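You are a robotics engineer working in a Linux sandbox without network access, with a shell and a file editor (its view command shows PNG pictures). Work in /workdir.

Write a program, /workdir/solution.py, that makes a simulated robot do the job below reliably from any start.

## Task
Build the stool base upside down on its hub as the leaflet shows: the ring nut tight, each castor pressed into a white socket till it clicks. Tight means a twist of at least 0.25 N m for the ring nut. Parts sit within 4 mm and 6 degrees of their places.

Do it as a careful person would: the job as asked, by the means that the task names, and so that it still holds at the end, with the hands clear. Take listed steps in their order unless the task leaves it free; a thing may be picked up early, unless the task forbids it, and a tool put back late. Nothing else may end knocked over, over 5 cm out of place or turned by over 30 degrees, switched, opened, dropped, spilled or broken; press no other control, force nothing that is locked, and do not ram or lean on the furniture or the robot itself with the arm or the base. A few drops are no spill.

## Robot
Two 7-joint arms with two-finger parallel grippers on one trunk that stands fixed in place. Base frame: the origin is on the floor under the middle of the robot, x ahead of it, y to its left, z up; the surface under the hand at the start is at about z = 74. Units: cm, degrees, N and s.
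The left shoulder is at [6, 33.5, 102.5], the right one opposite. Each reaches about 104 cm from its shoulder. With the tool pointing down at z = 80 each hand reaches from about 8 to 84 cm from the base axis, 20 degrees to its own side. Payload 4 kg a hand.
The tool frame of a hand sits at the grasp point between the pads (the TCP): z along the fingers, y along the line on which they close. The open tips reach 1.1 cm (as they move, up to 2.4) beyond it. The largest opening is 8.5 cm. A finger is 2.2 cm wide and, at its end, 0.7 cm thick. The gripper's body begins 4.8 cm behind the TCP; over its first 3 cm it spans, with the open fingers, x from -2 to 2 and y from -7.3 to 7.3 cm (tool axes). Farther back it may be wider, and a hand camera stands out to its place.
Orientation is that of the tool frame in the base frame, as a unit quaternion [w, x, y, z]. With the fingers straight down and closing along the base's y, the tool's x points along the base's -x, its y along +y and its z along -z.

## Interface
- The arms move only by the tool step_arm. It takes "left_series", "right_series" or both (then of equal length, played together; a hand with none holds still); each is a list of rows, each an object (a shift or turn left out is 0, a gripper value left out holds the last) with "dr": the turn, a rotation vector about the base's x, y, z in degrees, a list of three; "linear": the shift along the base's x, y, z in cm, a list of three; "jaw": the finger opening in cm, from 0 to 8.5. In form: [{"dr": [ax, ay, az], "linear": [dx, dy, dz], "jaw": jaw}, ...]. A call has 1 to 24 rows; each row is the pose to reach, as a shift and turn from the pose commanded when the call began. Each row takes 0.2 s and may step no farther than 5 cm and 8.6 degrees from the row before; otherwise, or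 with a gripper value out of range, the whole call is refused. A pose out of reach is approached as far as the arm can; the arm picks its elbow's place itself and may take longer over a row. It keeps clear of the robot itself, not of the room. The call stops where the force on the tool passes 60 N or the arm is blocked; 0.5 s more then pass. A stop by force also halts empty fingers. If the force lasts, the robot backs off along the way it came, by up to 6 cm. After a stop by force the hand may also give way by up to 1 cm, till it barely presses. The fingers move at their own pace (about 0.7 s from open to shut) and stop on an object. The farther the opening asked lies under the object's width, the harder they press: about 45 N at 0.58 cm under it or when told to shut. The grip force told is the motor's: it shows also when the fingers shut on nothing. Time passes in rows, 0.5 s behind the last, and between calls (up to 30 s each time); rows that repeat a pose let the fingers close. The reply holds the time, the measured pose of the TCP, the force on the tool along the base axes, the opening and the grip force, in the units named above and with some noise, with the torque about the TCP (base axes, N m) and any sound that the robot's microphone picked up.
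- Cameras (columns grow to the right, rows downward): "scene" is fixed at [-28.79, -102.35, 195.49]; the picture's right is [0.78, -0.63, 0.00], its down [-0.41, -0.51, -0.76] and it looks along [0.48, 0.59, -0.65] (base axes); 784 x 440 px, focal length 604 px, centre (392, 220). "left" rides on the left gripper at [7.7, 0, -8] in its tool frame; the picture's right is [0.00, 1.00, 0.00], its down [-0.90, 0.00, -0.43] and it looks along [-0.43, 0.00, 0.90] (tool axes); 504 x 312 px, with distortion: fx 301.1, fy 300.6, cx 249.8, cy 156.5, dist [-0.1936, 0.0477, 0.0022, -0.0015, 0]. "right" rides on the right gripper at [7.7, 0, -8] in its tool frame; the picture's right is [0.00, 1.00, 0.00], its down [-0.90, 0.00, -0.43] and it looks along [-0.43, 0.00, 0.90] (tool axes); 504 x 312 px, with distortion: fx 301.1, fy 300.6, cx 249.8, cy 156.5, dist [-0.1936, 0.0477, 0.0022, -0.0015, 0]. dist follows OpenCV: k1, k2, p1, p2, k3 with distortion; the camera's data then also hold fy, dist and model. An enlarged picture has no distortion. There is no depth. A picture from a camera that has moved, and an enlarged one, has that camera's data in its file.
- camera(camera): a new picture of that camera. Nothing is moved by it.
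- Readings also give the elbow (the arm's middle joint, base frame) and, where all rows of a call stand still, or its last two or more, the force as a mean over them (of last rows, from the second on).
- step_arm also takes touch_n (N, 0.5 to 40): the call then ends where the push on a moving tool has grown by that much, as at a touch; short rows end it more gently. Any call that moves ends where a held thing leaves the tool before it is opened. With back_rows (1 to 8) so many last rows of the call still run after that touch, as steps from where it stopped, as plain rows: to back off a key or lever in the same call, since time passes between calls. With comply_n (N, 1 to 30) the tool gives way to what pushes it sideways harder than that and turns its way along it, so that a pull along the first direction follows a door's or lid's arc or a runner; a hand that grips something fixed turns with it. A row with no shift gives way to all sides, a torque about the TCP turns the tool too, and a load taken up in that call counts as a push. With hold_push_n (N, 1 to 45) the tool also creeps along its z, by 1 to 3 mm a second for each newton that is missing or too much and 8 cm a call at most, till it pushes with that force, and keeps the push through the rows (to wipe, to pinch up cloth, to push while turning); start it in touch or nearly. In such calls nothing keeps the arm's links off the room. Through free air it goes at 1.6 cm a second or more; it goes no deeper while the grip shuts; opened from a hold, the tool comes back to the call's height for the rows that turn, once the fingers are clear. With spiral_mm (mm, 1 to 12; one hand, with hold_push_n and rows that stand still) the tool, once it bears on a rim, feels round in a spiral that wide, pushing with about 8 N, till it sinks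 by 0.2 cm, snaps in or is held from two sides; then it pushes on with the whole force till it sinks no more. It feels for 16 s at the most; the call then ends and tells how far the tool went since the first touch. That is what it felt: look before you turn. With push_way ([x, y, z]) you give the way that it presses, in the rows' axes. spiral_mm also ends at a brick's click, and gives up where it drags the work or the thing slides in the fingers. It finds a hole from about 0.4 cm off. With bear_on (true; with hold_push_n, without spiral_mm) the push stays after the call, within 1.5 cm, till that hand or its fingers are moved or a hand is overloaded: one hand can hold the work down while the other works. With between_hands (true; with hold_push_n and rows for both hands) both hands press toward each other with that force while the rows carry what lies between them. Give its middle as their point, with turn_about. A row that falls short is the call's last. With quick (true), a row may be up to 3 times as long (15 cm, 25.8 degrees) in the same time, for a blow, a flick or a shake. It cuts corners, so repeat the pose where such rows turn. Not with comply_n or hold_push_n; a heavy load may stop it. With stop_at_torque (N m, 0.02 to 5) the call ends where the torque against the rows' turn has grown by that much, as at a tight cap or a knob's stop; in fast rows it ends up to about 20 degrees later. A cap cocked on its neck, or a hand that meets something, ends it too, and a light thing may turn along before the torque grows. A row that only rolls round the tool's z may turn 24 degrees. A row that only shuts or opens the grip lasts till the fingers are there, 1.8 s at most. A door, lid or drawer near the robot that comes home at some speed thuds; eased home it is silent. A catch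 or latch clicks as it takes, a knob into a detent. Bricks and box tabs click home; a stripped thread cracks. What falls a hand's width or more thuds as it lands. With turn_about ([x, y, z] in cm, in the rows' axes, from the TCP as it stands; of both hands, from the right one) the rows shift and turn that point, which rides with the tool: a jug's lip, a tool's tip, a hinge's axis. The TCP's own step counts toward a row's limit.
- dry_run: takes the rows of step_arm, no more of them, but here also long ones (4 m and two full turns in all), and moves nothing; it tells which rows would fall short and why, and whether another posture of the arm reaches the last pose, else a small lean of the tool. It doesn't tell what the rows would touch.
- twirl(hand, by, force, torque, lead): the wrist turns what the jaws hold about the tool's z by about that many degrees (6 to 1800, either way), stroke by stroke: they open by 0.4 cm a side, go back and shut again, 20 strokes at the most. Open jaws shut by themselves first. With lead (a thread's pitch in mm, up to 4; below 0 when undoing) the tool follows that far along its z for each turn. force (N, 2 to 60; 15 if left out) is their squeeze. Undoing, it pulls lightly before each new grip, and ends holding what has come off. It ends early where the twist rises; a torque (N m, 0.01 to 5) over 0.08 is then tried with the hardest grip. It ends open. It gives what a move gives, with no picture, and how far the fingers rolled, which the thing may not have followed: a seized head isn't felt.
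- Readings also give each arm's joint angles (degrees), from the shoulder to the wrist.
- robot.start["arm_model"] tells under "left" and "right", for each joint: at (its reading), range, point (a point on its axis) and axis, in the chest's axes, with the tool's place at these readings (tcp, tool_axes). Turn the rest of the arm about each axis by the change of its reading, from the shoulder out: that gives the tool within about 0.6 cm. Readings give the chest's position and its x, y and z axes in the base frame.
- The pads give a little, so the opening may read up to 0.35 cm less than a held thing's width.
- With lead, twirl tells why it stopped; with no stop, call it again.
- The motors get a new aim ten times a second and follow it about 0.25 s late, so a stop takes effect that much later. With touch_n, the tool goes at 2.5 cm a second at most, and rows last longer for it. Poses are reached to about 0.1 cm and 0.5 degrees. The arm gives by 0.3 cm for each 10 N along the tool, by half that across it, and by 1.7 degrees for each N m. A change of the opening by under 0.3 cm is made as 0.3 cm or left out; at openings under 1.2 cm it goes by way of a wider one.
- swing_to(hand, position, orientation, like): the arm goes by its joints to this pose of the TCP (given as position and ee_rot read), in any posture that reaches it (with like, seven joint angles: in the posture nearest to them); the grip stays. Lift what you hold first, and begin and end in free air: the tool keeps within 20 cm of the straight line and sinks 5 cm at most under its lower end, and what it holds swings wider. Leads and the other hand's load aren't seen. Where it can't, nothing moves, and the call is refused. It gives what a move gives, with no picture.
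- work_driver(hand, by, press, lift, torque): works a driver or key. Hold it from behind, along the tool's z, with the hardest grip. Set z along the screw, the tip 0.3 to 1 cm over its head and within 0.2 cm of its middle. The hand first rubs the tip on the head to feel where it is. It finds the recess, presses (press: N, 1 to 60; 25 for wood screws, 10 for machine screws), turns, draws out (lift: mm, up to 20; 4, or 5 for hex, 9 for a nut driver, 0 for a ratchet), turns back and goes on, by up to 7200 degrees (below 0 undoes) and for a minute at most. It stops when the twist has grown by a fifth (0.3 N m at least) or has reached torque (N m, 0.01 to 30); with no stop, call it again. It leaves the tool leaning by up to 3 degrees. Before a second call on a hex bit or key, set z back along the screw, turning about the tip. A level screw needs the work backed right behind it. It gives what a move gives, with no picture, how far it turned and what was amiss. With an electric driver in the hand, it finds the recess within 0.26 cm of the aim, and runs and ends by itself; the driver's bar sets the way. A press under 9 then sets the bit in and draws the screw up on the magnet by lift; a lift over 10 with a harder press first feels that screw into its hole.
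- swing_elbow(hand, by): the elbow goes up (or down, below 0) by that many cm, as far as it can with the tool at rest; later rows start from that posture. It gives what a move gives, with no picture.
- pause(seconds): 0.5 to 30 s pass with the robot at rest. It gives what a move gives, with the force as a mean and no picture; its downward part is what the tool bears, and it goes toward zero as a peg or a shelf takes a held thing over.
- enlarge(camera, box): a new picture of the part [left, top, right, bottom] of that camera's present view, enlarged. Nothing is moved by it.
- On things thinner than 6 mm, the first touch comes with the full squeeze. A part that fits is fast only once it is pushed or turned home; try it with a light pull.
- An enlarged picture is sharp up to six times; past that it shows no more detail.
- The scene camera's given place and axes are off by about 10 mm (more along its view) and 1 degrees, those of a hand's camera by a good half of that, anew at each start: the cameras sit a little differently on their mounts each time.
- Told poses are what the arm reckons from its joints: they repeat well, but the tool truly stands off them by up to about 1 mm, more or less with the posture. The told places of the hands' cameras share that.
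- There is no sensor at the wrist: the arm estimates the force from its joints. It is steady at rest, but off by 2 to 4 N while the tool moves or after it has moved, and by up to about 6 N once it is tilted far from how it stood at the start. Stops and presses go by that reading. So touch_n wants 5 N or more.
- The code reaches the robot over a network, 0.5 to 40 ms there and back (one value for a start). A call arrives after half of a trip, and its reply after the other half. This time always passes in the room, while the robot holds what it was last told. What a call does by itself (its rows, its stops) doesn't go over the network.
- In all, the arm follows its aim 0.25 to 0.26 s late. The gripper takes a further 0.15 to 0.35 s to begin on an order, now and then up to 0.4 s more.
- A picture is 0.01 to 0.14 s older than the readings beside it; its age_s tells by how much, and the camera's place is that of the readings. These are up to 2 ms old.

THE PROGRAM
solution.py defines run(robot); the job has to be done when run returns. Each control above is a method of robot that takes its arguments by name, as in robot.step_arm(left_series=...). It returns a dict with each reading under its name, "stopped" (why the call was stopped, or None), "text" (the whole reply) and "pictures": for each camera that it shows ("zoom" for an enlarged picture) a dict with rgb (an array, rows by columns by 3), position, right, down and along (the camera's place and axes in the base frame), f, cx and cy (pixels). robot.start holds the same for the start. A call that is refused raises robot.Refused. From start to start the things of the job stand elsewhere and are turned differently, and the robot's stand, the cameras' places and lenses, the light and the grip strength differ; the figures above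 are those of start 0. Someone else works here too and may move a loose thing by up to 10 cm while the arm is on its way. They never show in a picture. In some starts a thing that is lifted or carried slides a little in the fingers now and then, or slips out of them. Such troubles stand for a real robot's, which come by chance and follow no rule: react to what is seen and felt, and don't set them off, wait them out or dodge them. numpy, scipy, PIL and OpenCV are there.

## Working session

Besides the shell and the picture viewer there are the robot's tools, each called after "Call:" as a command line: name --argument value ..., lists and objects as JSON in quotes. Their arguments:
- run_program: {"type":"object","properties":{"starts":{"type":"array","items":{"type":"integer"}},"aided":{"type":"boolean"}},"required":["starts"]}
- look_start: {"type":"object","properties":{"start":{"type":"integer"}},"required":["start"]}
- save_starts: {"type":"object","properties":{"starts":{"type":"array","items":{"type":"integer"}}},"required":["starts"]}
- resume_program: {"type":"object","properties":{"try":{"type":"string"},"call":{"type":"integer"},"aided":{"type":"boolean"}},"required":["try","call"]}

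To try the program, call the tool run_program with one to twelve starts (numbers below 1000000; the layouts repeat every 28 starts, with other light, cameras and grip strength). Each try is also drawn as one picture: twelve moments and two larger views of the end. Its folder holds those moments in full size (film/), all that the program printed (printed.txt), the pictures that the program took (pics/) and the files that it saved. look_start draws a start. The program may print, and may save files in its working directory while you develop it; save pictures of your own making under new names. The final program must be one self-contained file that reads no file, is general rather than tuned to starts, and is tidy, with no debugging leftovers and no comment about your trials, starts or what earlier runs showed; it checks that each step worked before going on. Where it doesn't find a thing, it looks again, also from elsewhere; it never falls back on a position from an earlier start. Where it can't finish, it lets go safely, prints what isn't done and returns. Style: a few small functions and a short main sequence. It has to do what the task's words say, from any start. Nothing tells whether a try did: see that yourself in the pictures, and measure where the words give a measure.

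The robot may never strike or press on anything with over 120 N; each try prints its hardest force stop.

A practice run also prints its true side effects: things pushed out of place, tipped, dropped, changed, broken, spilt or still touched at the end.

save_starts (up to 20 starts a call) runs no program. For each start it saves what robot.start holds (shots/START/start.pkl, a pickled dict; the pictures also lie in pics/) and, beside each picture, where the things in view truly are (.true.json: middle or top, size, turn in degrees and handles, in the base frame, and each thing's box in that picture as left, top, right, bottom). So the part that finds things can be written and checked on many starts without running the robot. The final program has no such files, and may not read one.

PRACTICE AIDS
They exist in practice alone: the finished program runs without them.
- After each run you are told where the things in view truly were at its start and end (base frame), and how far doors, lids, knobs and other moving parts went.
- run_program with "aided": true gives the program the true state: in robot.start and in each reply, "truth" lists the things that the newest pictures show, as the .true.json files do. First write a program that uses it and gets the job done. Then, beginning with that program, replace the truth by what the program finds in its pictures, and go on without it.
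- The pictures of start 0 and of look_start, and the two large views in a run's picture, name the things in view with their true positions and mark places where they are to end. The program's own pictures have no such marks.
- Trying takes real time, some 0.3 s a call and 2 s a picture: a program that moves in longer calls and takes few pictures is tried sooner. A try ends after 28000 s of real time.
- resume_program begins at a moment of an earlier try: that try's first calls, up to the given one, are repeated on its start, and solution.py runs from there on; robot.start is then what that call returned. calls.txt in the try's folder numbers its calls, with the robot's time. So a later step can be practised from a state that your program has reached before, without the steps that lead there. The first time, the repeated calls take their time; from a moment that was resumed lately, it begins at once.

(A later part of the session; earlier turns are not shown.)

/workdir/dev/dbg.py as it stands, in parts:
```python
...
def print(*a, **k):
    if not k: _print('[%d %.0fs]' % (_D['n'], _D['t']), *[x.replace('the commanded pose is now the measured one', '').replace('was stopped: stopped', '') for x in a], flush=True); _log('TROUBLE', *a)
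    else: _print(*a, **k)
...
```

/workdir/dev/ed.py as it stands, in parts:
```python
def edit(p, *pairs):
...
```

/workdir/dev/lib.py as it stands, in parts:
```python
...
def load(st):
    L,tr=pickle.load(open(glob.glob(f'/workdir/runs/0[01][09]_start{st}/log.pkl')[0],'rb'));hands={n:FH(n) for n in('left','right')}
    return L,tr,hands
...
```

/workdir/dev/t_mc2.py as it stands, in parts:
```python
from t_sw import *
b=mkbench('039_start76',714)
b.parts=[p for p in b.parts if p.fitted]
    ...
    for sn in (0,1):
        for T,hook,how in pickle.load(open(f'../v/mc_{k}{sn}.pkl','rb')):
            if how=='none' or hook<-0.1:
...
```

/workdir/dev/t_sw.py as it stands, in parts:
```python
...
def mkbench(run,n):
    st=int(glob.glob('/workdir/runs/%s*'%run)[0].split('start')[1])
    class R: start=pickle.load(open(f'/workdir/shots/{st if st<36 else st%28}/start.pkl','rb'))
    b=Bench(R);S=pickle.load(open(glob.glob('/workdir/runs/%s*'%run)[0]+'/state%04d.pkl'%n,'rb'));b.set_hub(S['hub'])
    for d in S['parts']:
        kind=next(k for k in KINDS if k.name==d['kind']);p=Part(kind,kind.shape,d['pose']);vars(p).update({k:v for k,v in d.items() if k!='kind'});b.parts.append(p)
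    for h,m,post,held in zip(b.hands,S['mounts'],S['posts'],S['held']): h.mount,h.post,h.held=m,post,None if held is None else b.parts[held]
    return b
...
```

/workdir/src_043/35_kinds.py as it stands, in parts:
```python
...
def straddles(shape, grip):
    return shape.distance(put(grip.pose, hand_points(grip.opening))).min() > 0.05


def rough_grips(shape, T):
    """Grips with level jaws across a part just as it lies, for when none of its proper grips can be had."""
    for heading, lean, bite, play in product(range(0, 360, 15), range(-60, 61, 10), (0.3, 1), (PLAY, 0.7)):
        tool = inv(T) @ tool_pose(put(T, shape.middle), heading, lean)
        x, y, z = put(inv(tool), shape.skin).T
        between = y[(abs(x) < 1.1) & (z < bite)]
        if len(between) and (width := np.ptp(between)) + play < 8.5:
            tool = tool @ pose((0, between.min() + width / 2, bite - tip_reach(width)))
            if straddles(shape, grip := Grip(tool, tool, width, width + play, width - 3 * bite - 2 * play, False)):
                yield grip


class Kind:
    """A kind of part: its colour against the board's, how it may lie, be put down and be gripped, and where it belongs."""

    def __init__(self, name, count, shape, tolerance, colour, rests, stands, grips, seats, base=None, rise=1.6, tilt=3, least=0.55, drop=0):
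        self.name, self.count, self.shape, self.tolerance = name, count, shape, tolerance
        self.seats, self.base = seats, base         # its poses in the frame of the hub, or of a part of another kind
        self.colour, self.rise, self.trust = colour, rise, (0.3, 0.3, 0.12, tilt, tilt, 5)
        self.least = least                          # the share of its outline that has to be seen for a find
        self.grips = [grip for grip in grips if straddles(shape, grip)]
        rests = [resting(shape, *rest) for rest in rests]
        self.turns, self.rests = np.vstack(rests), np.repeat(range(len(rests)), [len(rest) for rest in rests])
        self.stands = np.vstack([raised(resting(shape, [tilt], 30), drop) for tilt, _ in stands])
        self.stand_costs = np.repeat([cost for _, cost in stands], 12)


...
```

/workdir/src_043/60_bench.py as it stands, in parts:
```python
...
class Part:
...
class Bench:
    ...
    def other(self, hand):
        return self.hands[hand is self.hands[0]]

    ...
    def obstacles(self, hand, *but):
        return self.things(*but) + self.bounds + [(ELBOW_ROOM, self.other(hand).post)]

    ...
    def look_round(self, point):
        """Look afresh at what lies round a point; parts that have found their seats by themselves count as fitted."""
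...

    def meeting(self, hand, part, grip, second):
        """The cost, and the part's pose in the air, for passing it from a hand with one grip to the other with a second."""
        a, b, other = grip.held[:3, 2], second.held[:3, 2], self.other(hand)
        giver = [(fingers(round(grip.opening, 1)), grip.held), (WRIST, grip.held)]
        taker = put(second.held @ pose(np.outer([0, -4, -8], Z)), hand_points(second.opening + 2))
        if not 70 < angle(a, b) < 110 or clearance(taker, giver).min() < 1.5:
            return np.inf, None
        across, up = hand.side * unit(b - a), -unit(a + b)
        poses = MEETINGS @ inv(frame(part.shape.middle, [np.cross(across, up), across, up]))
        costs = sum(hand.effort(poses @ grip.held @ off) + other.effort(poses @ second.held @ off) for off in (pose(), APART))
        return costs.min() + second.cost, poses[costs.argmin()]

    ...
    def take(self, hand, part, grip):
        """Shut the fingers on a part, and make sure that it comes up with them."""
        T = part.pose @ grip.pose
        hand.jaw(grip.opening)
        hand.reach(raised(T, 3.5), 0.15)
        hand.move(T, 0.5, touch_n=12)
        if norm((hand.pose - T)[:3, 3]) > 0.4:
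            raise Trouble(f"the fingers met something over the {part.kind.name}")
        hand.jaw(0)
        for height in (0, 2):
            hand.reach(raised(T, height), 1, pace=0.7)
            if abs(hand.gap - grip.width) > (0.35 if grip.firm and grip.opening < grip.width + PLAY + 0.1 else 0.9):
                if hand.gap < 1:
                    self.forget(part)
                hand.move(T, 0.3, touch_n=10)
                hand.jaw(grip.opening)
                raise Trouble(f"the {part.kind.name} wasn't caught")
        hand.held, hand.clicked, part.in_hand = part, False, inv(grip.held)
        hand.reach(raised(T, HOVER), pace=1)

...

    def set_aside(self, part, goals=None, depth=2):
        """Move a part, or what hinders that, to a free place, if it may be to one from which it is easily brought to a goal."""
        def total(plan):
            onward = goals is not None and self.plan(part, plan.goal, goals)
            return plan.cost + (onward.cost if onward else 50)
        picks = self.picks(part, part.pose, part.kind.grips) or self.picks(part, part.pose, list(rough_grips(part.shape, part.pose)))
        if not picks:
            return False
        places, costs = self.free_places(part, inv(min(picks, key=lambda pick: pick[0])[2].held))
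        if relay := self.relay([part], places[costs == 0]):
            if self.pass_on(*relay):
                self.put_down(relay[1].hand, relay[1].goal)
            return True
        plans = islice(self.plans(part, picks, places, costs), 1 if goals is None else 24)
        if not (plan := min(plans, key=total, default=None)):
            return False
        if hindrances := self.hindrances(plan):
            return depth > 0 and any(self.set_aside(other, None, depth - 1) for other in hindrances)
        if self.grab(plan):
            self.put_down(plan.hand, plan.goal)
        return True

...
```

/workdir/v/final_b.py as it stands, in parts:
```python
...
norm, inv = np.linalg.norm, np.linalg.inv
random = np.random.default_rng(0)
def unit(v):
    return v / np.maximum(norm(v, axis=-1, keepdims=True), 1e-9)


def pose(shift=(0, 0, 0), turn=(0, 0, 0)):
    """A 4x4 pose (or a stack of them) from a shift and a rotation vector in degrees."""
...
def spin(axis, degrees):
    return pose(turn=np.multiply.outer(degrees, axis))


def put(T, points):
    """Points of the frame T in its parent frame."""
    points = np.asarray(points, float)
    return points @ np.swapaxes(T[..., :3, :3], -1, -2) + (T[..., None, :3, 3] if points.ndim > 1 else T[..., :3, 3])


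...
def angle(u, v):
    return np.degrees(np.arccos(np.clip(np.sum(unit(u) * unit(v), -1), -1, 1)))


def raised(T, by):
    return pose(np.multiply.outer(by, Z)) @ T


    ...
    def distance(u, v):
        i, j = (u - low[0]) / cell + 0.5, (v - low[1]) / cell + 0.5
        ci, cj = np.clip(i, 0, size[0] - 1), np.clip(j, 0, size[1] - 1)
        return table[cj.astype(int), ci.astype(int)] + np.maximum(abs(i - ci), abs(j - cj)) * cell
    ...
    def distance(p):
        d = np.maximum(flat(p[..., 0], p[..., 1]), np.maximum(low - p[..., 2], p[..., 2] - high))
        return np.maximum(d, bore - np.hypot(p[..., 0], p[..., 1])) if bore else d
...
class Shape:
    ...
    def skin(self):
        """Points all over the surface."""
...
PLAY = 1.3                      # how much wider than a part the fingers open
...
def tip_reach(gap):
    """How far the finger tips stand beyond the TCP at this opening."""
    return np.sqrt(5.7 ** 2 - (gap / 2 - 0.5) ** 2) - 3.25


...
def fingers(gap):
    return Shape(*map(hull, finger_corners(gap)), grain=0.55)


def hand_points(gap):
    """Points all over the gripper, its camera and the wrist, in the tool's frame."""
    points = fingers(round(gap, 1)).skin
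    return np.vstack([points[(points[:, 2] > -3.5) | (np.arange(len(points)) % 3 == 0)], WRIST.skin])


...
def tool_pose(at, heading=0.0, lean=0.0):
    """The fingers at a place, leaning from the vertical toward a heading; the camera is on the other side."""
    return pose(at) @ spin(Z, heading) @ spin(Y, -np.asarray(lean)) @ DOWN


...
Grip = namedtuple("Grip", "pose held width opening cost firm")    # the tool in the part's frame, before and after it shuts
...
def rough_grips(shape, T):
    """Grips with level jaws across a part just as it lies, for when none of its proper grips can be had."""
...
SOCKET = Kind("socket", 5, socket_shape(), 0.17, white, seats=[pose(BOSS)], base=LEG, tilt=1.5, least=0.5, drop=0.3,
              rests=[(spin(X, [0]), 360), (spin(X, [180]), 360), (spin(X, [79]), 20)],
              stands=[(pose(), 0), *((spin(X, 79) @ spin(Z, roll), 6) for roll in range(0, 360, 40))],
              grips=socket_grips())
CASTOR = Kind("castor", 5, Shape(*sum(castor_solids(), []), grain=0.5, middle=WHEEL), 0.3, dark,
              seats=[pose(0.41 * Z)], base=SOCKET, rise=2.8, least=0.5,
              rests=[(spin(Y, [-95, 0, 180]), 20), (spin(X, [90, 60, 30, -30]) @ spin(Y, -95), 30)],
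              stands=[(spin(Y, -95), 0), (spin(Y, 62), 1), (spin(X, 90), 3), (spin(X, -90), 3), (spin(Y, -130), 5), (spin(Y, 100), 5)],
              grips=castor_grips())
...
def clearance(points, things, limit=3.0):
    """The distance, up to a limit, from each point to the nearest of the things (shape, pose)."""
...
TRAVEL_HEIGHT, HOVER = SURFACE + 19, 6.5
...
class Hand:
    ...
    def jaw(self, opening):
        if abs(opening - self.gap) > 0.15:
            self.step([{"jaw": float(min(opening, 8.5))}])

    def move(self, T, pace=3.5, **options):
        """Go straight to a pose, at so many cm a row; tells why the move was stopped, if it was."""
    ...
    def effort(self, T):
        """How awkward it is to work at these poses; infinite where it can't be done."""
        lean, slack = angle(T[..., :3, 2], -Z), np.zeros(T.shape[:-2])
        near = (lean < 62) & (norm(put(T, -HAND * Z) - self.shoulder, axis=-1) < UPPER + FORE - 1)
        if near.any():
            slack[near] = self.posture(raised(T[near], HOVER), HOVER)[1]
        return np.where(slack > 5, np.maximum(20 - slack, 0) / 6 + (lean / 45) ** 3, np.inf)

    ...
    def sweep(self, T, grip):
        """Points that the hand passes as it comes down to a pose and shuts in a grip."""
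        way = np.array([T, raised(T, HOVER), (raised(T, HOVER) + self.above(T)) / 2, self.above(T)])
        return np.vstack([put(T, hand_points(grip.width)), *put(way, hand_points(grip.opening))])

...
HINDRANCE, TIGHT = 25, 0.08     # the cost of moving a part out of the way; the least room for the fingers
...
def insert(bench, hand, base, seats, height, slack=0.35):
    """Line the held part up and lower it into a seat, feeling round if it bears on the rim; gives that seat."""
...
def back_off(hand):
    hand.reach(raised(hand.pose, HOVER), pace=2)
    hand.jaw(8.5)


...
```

View /workdir/v/a.png

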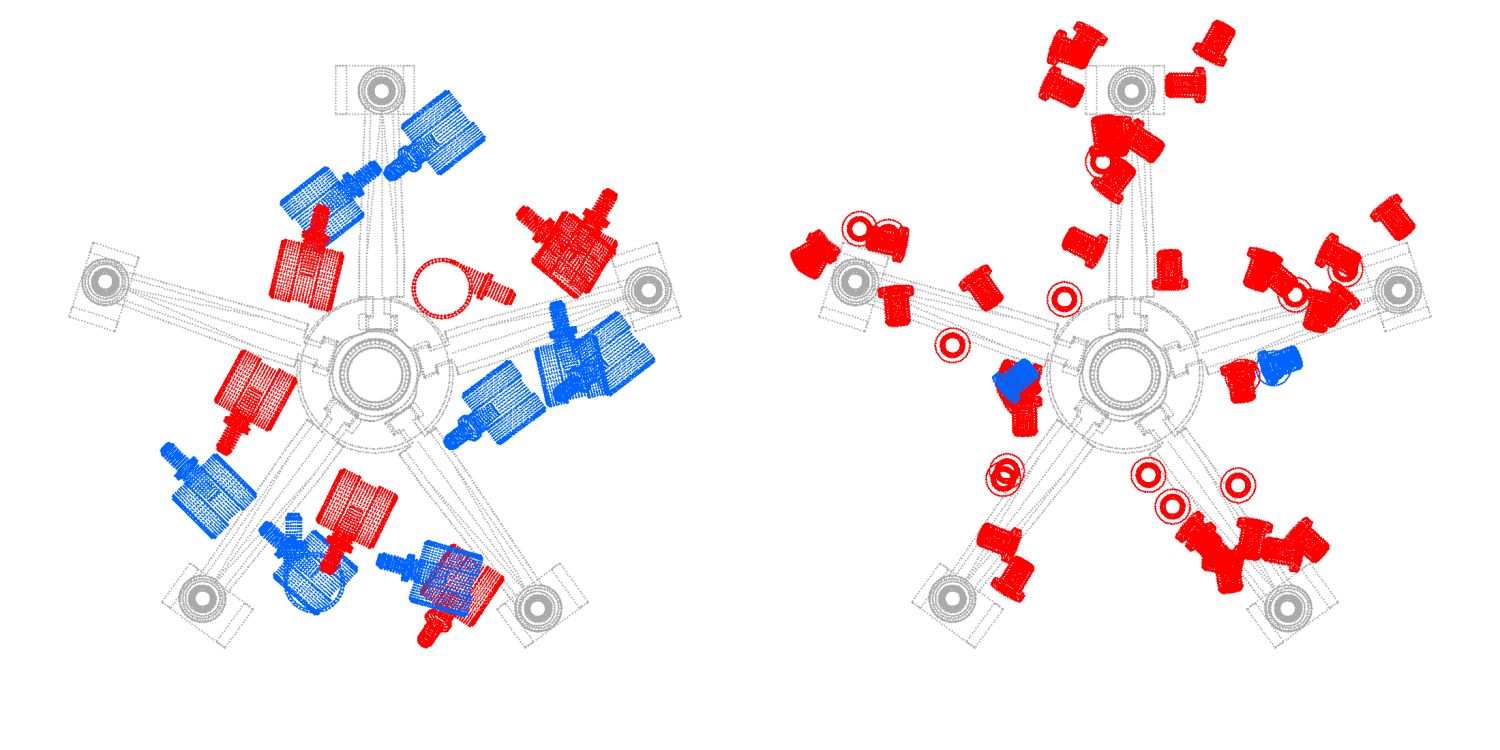

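```bash
cd /workdir; cat dev/ed.py; python3 - <<'EOF'
import sys; sys.path.insert(0,'dev')
from ed import edit
edit('src/60_bench.py',
("""    def meeting(self, hand, part, grip, second):
""", """    def way_out(self, part, T):
        \"\"\"The level shift that best brings a part, gripped with the tool at a pose, out from under the stool, if it lies there.\"\"\"
        stool, lift = [(other.shape, other.pose) for other in self.parts if other.fitted], np.outer(np.arange(0.5, HOVER, 0.5), Z)
        points = put(part.pose, part.shape.skin)
        if clearance(points + lift[:, None], stool).min() > -0.1:
            return np.zeros(3)
        points = np.vstack([points, put(T, hand_points(self.width_at(part, T)))[::2]])

        def rubbing(shift):
            path = points + np.vstack([np.linspace(0.1 * Z, shift, 8), shift + lift])[:, None]
            firm, loose = (0.4 - clearance(path, things, 0.4).min(1) for things in (self.things(*self.loose())[1:], self.things(part)[1:]))
            return np.sum(firm ** 2 + 0.1 * loose ** 2) + 0.01 * norm(shift)
        return min(put(spin(Z, np.arange(0, 360, 15)), np.outer(np.arange(1, 8), X)).reshape(-1, 3), key=rubbing)

    def strokes(self, part):
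        \"\"\"Yields ways (the room that it has then, the tool's pose, its shift) to push a part along with shut fingers.\"\"\"
        things, tips = self.things(part) + self.bounds, fingers(0).skin[fingers(0).skin[:, 2] > 0]
        places = part.middle + random.uniform(-1, 1, (6000, 3)) * (part.shape.radius + 1, part.shape.radius + 1, 1.6)
        starts = tool_pose(places, *random.uniform((0, -60), (360, 60), (6000, 2)).T) @ pose(-tip_reach(0) * Z)
        gaps = part.shape.distance(put(inv(part.pose) @ starts, tips))
        near = (abs(gaps.min(1) - 0.4) < 0.25) & (clearance(put(starts, tips), things).min(1) > 0.15)
        for T, touch in zip(starts[near], gaps[near].argmin(1)):
            way = unit(part.middle - put(T, tips[touch]))
            shifts = np.outer(np.arange(0, 5.5, 0.5), unit(way * (1, 1, 0)))
            skins = put(pose(shifts + 0.2 * Z) @ part.pose, part.shape.skin)
            rubs = clearance(skins, things).min(1)
            free = (rubs > min(rubs[0], 0) - 0.2) & (clearance(put(pose(shifts) @ T, tips), things).min(1) > 0.15)
            if way[2] > -0.7 and (run := np.cumprod(free).sum() - 1) > 2:
                room = clearance(skins[run - 1] + [[0 * Z], [3 * Z]], things[1:]).min()
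                yield room - max(self.hub[0, 3] - 15 - (part.middle + shifts[run])[0], 0), T, shifts[run]

    def meeting(self, hand, part, grip, second):
"""),
("""        hand.jaw(0)
        for height in (0, 2):
""", """        hand.jaw(0)
        if (shift := self.way_out(part, put(T, hand_points(hand.gap)))).any():
            hand.move(pose(shift) @ T, 0.5, touch_n=15)
            T = hand.pose
        for height in (0, 2):
"""),
("""    def way_out(self, part, T):
        \"\"\"The level shift that best brings a part, gripped with the tool at a pose, out from under the stool, if it lies there.\"\"\"
""", """    def way_out(self, part, hand_skin):
        \"\"\"The level shift that best brings a part, and the hand that grips it, out from under the stool, if it lies there.\"\"\"
"""),
("""        points = np.vstack([points, put(T, hand_points(self.width_at(part, T)))[::2]])
""", """        points = np.vstack([points, hand_skin[::2]])
"""),
("""    def set_aside(self, part, goals=None, depth=2):
""", """    def nudge(self, part):
        \"\"\"Push a part that no grip can get at to where it has more room; tells whether there was a way to.\"\"\"
        for (_, T, shift), hand in product(sorted(self.strokes(part), key=lambda stroke: -stroke[0]), self.hands):
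            ends, shut = np.array([T, pose(shift) @ T]), Grip(T, T, 0, 0, 0, False)
            down = put(raised(T, np.arange(HOVER)), hand_points(0))
            if (hand.effort(ends).sum() < np.inf and clearance(down, [(part.shape, part.pose)]).min() > 0.1
                    and clearance(np.vstack([*down, *put(ends, hand_points(0)), hand.sweep(T, shut)]), self.obstacles(hand, part)).min() > 0.15):
                self.go(hand, raised(T, HOVER), HOVER)
                hand.jaw(0)
                if not hand.move(T, 0.5, touch_n=10):
                    hand.move(ends[1], 0.3, touch_n=12)
                    hand.move(T, 0.5, touch_n=20)
                back_off(hand)
                part.handled = True
                self.look_round(part.middle)
                return True
        return False

    def set_aside(self, part, goals=None, depth=2):
"""),
("""        if not picks:
            return False
        places""", """        if not picks:
            return not part.handled and self.nudge(part)
        places"""),
)
EOF
cat > dev/t_mc3.py <<'EOF'
from t_sw import *
k=sys.argv[1];kind={'c':CASTOR,'s':SOCKET}[k]
b=mkbench('039_start76',714)
b.parts=[p for p in b.parts if p.fitted]
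class Stop(Exception): pass
got={}
def go(hand,T,sink): got['hand']=hand
b.go=go
for h in b.hands:
    h.jaw=lambda o:None; h.reach=lambda *a,**k:None
    def mv(T,*a,h=h,**k): got.setdefault('mv',[]).append(T)
    h.move=mv
b.look_round=lambda p:None
for sn in (0,1):
  for T,hook,how in pickle.load(open(f'../v/mc_{k}{sn}.pkl','rb')):
    if how!='none' and hook>-0.1: continue
    p=Part(kind,kind.shape,T);b.parts.append(p);out=[put(inv(b.hub),p.middle)[:2].round(0)]
    for i in range(3):
        picks=b.picks(p,p.pose,kind.grips) or b.picks(p,p.pose,list(rough_grips(p.shape,p.pose)))
        if picks:
            _,h,g=min(picks,key=lambda x:x[0]);t=time.time();s=b.way_out(p,put(p.pose@g.pose,hand_points(g.width)))
            pts=np.vstack([put(p.pose,p.shape.skin),put(p.pose@g.pose,hand_points(g.width))])
            path=np.vstack([np.linspace(0*X,s,12),s+np.outer(np.arange(0,7,.5),Z)])
            out.append('PICK shift %.0f clear %.2f %.0fs'%(norm(s),clearance(pts+path[:,None],b.things(p)[1:]).min(),time.time()-t));break
        got.clear();t=time.time()
        if not b.nudge(p): out.append('no stroke %.0fs'%(time.time()-t));continue
        s=(got['mv'][1]-got['mv'][0])[:3,3];p.pose=pose(s-0.4*unit(s))@p.pose;out.append('push %.1f lean %.0f %.0fs'%(norm(s),angle(got['mv'][0][:3,2],-Z),time.time()-t))
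    print(k,*out,sep=' | ',flush=True);b.parts.remove(p)
EOF
cd dev; (timeout 570 python3 t_mc3.py c > ../v/c.txt 2>&1 & timeout 570 python3 t_mc3.py s > ../v/s.txt 2>&1; wait); cat ../v/c.txt ../v/s.txt
```

```text
def edit(p, *pairs):
    s=open(p).read()
    for a,b in pairs:
        if isinstance(a,tuple):
            i=s.index(a[0]); j=s.index(a[1],i) if a[1] else len(s); s=s[:i]+b+s[j:]
        else:
            assert s.count(a)==1,(p,a,s.count(a)); s=s.replace(a,b)
    open(p,'w').write(s)
c | [-13.   4.] | PICK shift 2 clear 0.61 2s
c | [-14.  -6.] | no stroke 2s | no stroke 2s | push 1.5 lean 30 2s
c | [-14.   4.] | PICK shift 2 clear 0.11 2s
c | [11.  4.] | PICK shift 3 clear 0.02 3s
c | [7. 5.] | no stroke 2s | no stroke 2s | no stroke 2s
c | [-9.  1.] | PICK shift 0 clear 0.52 0s
c | [-1.  8.] | no stroke 2s | no stroke 2s | no stroke 2s
c | [16. -5.] | PICK shift 7 clear -0.00 4s
c | [  8. -13.] | no stroke 2s | no stroke 2s | no stroke 2s
c | [-14.  -5.] | PICK shift 2 clear 0.11 2s
c | [  8. -13.] | push 3.5 lean 18 2s | push 1.5 lean 41 3s | push 5.0 lean 20 3s
c | [ 6. -4.] | no stroke 2s | no stroke 2s | no stroke 2s
c | [  0. -13.] | PICK shift 3 clear 0.15 2s
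c | [  1. -16.] | PICK shift 3 clear 0.03 3s
c | [-2. -9.] | PICK shift 3 clear 0.10 3s
c | [-8. 11.] | PICK shift 3 clear 0.05 2s
s | [ 8. 21.] | push 5.0 lean 27 3s | PICK shift 0 clear 2.30 0s
s | [13.  1.] | no stroke 1s | no stroke 1s | no stroke 1s
s | [-13.   7.] | push 1.5 lean 34 2s | push 2.0 lean 36 1s | push 1.5 lean 41 1s
s | [-12.  -6.] | push 2.0 lean 46 2s | push 1.5 lean 40 1s | push 1.5 lean 36 1s
s | [  7. -10.] | push 1.5 lean 12 3s | push 5.0 lean 15 3s | push 1.5 lean 11 2s
s | [-11.   8.] | no stroke 1s | no stroke 1s | push 1.5 lean 39 1s
s | [22.  4.] | push 5.0 lean 46 2s | PICK shift 0 clear 2.01 0s
s | [-1.  7.] | push 1.5 lean 47 2s | no stroke 2s | push 1.5 lean 31 2s
s | [-7. -8.] | push 5.0 lean 32 2s | push 2.0 lean 26 2s | no stroke 1s
s | [-11. -12.] | push 5.0 lean 4 2s | PICK shift 0 clear 1.37 0s
s | [ 10. -18.] | push 5.0 lean 15 3s | PICK shift 0 clear 0.88 0s
s | [15. -1.] | no stroke 1s | no stroke 1s | no stroke 1s
s | [  0. -10.] | PICK shift 2 clear 0.14 2s
s | [-3.  7.] | push 1.5 lean 12 2s | no stroke 2s | no stroke 2s
s | [14.  1.] | push 2.0 lean 25 2s | push 1.5 lean 40 1s | no stroke 1s
s | [ 5. 15.] | no stroke 1s | push 1.5 lean 36 1s | no stroke 1s
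s | [-13.  -7.] | push 1.5 lean 56 2s | push 1.5 lean 41 1s | no stroke 1s
s | [  8. -14.] | no stroke 2s | no stroke 2s | no stroke 2s
s | [16.  1.] | no stroke 1s | push 1.5 lean 31 1s | no stroke 1s
s | [-12. -10.] | push 3.0 lean 31 2s | push 1.5 lean 39 1s | push 2.0 lean 42 1s
s | [-9. -3.] | push 3.0 lean 34 2s | no stroke 2s | no stroke 2s
s | [ 9. 16.] | push 5.0 lean 6 2s | push 5.0 lean 13 3s | PICK shift 0 clear 0.75 0s
s | [-11.  -5.] | no stroke 2s | push 3.5 lean 19 2s | push 2.0 lean 40 1s
s | [ 9. 16.] | no stroke 3s | no stroke 3s | push 5.0 lean 6 3s
s | [-1. -8.] | push 1.5 lean 9 3s | no stroke 2s | no stroke 3s
s | [-6.  8.] | push 2.0 lean 7 2s | push 5.0 lean 13 2s | PICK shift 1 clear 0.35 3s
s | [19.  4.] | push 5.0 lean 34 2s | PICK shift 0 clear 0.42 0s
s | [9. 3.] | push 5.0 lean 21 3s | PICK shift 0 clear 0.57 0s
s | [5. 4.] | no stroke 3s | no stroke 2s | no stroke 3s
s | [22. -6.] | push 2.5 lean 47 2s | push 1.5 lean 36 2s | no stroke 1s
s | [-7.  8.] | push 5.0 lean 19 2s | push 1.5 lean 48 2s | push 2.0 lean 55 1s
s | [  5. -11.] | no stroke 2s | no stroke 2s | no stroke 2s
s | [  7. -15.] | no stroke 2s | no stroke 2s | no stroke 2s
s | [10. 18.] | push 5.0 lean 13 3s | PICK shift 0 clear 2.25 0s
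s | [ 2. 11.] | push 2.0 lean 26 2s | no stroke 2s | push 3.0 lean 24 2s
s | [ 7. -9.] | push 5.0 lean 28 4s | PICK shift 0 clear 1.61 0s
s | [  1. -10.] | PICK shift 3 clear 0.02 2s
s | [ 8. 21.] | push 5.0 lean 48 3s | PICK shift 0 clear 0.57 0s
s | [19. -4.] | no stroke 3s | no stroke 3s | no stroke 3s
s | [22.  3.] | no stroke 1s | no stroke 1s | push 2.5 lean 51 1s
s | [  4. -13.] | no stroke 1s | no stroke 1s | no stroke 1s
s | [-0. -8.] | no stroke 2s | push 1.5 lean 5 2s | no stroke 2s
s | [  5. -14.] | no stroke 1s | no stroke 1s | no stroke 1s
s | [-0.  7.] | no stroke 2s | no stroke 2s | no stroke 2s
s | [ 7. -3.] | no stroke 2s | no stroke 2s | no stroke 3s
s | [-12.  -6.] | push 3.0 lean 19 2s | push 1.5 lean 27 1s | no stroke 1s
s | [-11.  -8.] | push 2.0 lean 38 1s | push 1.5 lean 29 1s | push 1.5 lean 27 1s
s | [16.  1.] | push 1.5 lean 38 1s | push 1.5 lean 50 1s | no stroke 1s
s | [6. 9.] | push 2.5 lean 7 2s | no stroke 2s | no stroke 2s
s | [-0.  7.] | PICK shift 2 clear 0.12 2s
s | [-7. -2.] | no stroke 2s | no stroke 2s | no stroke 2s
```

```bash
cd /workdir; cp -r src v/src_nudge; python3 - <<'EOF'
import sys; sys.path.insert(0,'dev')
from ed import edit
edit('src/35_kinds.py',
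(("def rough_grips(shape, T):","class Kind:"), '''def rough_grips(shape, T):
    """Grips with level jaws across any bit of a part just as it lies, for when none of its proper grips can be had."""
    count = 6000
    places = put(T, random.choice(shape.skin, count)) + random.normal(size=(count, 3)) * 0.4
    for tool, play in zip(inv(T) @ tool_pose(places, *random.uniform((0, -60), (360, 60), (count, 2)).T), random.choice((0.6, PLAY), count)):
        x, y, z = put(inv(tool), shape.skin).T
        between, within = (y[(abs(x) < 1.1 - rim) & (z < -rim)] for rim in (0, 0.25))
        if len(within) and 1.4 < (width := np.ptp(between)) < min(np.ptp(within) + 0.2, 8.5 - play):
            off = norm(put(inv(tool), shape.middle)[::2] + (0, 0.8))
            tool = tool @ pose((0, between.min() + width / 2, -tip_reach(width)))
            if straddles(shape, grip := Grip(tool, tool, width, width + play, width + 3 * off - 2 * play, False)):
                yield grip


'''))
EOF
cat > dev/t_mc4.py <<'EOF'
from t_sw import *
k=sys.argv[1];kind={'c':CASTOR,'s':SOCKET}[k]
b=mkbench('039_start76',714)
b.parts=[p for p in b.parts if p.fitted]
for sn in (0,1):
  for T,hook,how in pickle.load(open(f'../v/mc_{k}{sn}.pkl','rb')):
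    if how=='grip': continue
    p=Part(kind,kind.shape,T);b.parts.append(p);t=time.time()
    G=list(rough_grips(p.shape,p.pose));n=len(G)
    G=[g for g in G if clearance(put(T@g.pose,hand_points(g.opening)),b.things(p)).min()>TIGHT]
    picks=b.picks(p,T,G)
    g=min(picks,key=lambda x:x[0])[2] if picks else None
    print(k,how,'%.1f'%hook,put(inv(b.hub),p.middle)[:2].round(0),n,len(G),len(picks),g and '%.1f %.1f lean %.0f'%(g.width,g.cost,angle((T@g.pose)[:3,2],-Z)),'%.0fs'%(time.time()-t),flush=True);b.parts.remove(p)
EOF
cd dev; (timeout 570 python3 t_mc4.py c > ../v/c.txt 2>&1 & timeout 570 python3 t_mc4.py s > ../v/s.txt 2>&1; wait); cat ../v/c.txt ../v/s.txt
```

```text
c rough 1.5 [-10.   1.] 2350 269 140 5.6 4.6 lean 9 12s
c rough 0.7 [-2. -9.] 2381 212 140 5.5 4.0 lean 19 6s
c none -0.5 [-14.  -6.] 2316 164 140 5.3 4.4 lean 26 4s
c none 0.1 [7. 5.] 2418 12 4 2.2 8.0 lean 13 5s
c none 0.8 [-9.  1.] 2413 108 140 4.1 5.7 lean 23 6s
c none -0.0 [-1.  8.] 2459 22 17 1.9 8.1 lean 16 5s
c rough 0.0 [7. 6.] 2317 114 51 5.6 6.1 lean 10 5s
c rough 1.4 [-10.   1.] 2338 392 140 5.5 3.3 lean 6 5s
c rough 0.2 [ 9. 14.] 2394 339 70 5.4 4.4 lean 4 4s
c none -0.3 [  8. -13.] 2486 206 25 4.9 7.2 lean 21 4s
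c rough 0.1 [10.  4.] 2332 233 71 5.5 3.8 lean 19 5s
c none -0.1 [  8. -13.] 2414 198 13 3.8 6.8 lean 22 4s
c rough 0.1 [21. -6.] 2367 984 13 3.0 7.4 lean 49 3s
c none 0.1 [ 6. -4.] 2877 4 1 3.6 10.4 lean 21 6s
s none 0.1 [ 8. 21.] 2926 286 70 3.0 1.7 lean 3 7s
s none -1.3 [13.  1.] 2890 0 0 None 5s
s none 0.3 [-13.   7.] 2862 15 16 2.9 2.9 lean 43 4s
s none -1.2 [-12.  -6.] 2852 15 28 3.0 3.7 lean 31 4s
s none 0.6 [  7. -10.] 2913 280 5 2.3 3.8 lean 11 5s
s none -1.3 [-11.   8.] 2965 123 0 None 5s
s rough 3.0 [ 9. -6.] 3569 1609 140 1.6 0.5 lean 20 6s
s none 0.1 [22.  4.] 2880 575 0 None 3s
s rough 3.0 [ 13. -15.] 2821 1232 101 2.4 1.2 lean 29 4s
s none 0.5 [-1.  7.] 2901 81 70 2.2 4.2 lean 7 6s
s none -0.5 [-7. -8.] 3534 54 58 1.6 2.0 lean 21 6s
s none 0.1 [-11. -12.] 2881 115 94 2.7 1.5 lean 12 5s
s none 0.3 [ 10. -18.] 2815 512 21 2.8 3.0 lean 15 4s
s rough 1.3 [-8.  1.] 2902 51 90 2.8 2.9 lean 5 5s
s none -1.2 [15. -1.] 2824 39 1 1.6 3.3 lean 51 4s
s none 0.6 [-3.  7.] 2866 21 21 2.5 3.5 lean 9 5s
s rough 3.0 [21. -9.] 2853 1496 99 2.3 2.4 lean 43 4s
s none -0.5 [14.  1.] 3503 73 13 1.7 0.8 lean 33 5s
s none -1.2 [ 5. 15.] 2950 38 0 None 4s
s none -0.9 [-13.  -7.] 2984 18 26 2.7 4.2 lean 35 5s
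s rough 2.9 [10. 11.] 2899 781 70 2.8 2.6 lean 14 5s
s none 0.0 [  8. -14.] 2884 98 0 None 4s
s rough 0.6 [ 9. -4.] 3594 316 29 1.6 0.9 lean 26 6s
s none -1.1 [16.  1.] 2852 0 0 None 4s
s none -0.6 [-12. -10.] 2813 0 0 None 4s
s none -0.3 [-9. -3.] 3513 74 135 1.6 1.9 lean 14 6s
s none 0.1 [ 9. 16.] 2890 111 4 2.5 3.8 lean 2 4s
s rough 2.6 [22. -6.] 2858 1201 13 2.8 2.9 lean 46 3s
s none -0.4 [-11.  -5.] 2910 44 66 2.6 2.1 lean 39 5s
s none 0.1 [ 9. 16.] 3537 281 16 1.6 1.3 lean 2 5s
s none -0.2 [-1. -8.] 2895 22 39 1.8 3.4 lean 7 6s
s rough 3.0 [ 18. -12.] 2840 1539 140 2.6 2.1 lean 38 4s
s rough 2.3 [12. 16.] 2886 884 70 2.6 1.6 lean 14 4s
s none -0.4 [-6.  8.] 3548 64 62 1.7 2.1 lean 16 6s
s none 0.2 [19.  4.] 2894 282 0 None 4s
s none 0.2 [9. 3.] 2901 103 34 2.8 1.9 lean 15 5s
s none 0.1 [5. 4.] 3551 33 4 1.6 3.6 lean 7 6s
s none 1.9 [22. -6.] 2888 1099 0 None 3s
s none -0.5 [-7.  8.] 3500 59 56 1.6 2.5 lean 24 6s
s none -0.7 [  5. -11.] 3451 67 0 None 5s
s none 0.1 [  7. -15.] 3569 13 0 None 5s
s rough 2.8 [22.  7.] 2797 1466 19 1.9 3.8 lean 25 3s
s none 0.0 [10. 18.] 3534 319 23 1.6 1.6 lean 4 4s
s none -0.5 [ 2. 11.] 3532 61 61 1.6 1.2 lean 22 6s
s none 1.3 [ 7. -9.] 2874 454 7 2.6 2.8 lean 9 5s
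s rough -0.3 [  1. -10.] 2899 55 71 2.5 3.7 lean 19 5s
s none 0.1 [ 8. 21.] 2903 159 44 2.6 2.2 lean 1 4s
s none 0.1 [19. -4.] 2875 288 0 None 4s
s rough 3.0 [ 22. -18.] 2899 1794 37 2.5 2.9 lean 35 3s
s none 0.0 [22.  3.] 2939 497 0 None 3s
s none -1.3 [  4. -13.] 2854 71 0 None 5s
s none -0.3 [-0. -8.] 3532 53 91 1.6 1.3 lean 25 7s
s none -1.2 [  5. -14.] 2897 28 0 None 5s
s none -0.0 [-0.  7.] 2871 1 1 2.8 5.5 lean 15 6s
s none -0.1 [ 7. -3.] 2968 24 0 None 5s
s none -0.6 [-12.  -6.] 2840 53 85 2.6 2.4 lean 37 5s
s none -1.3 [-11.  -8.] 2911 0 0 None 5s
s none -0.7 [16.  1.] 2869 0 0 None 4s
s none -0.5 [6. 9.] 2927 15 0 None 5s
s rough 3.0 [22. -9.] 2887 1692 26 2.9 2.7 lean 49 3s
s rough 3.0 [22. 10.] 2883 1667 70 2.8 2.3 lean 32 3s
s none -0.3 [-7. -2.] 3510 6 10 1.6 2.8 lean 29 6s
```

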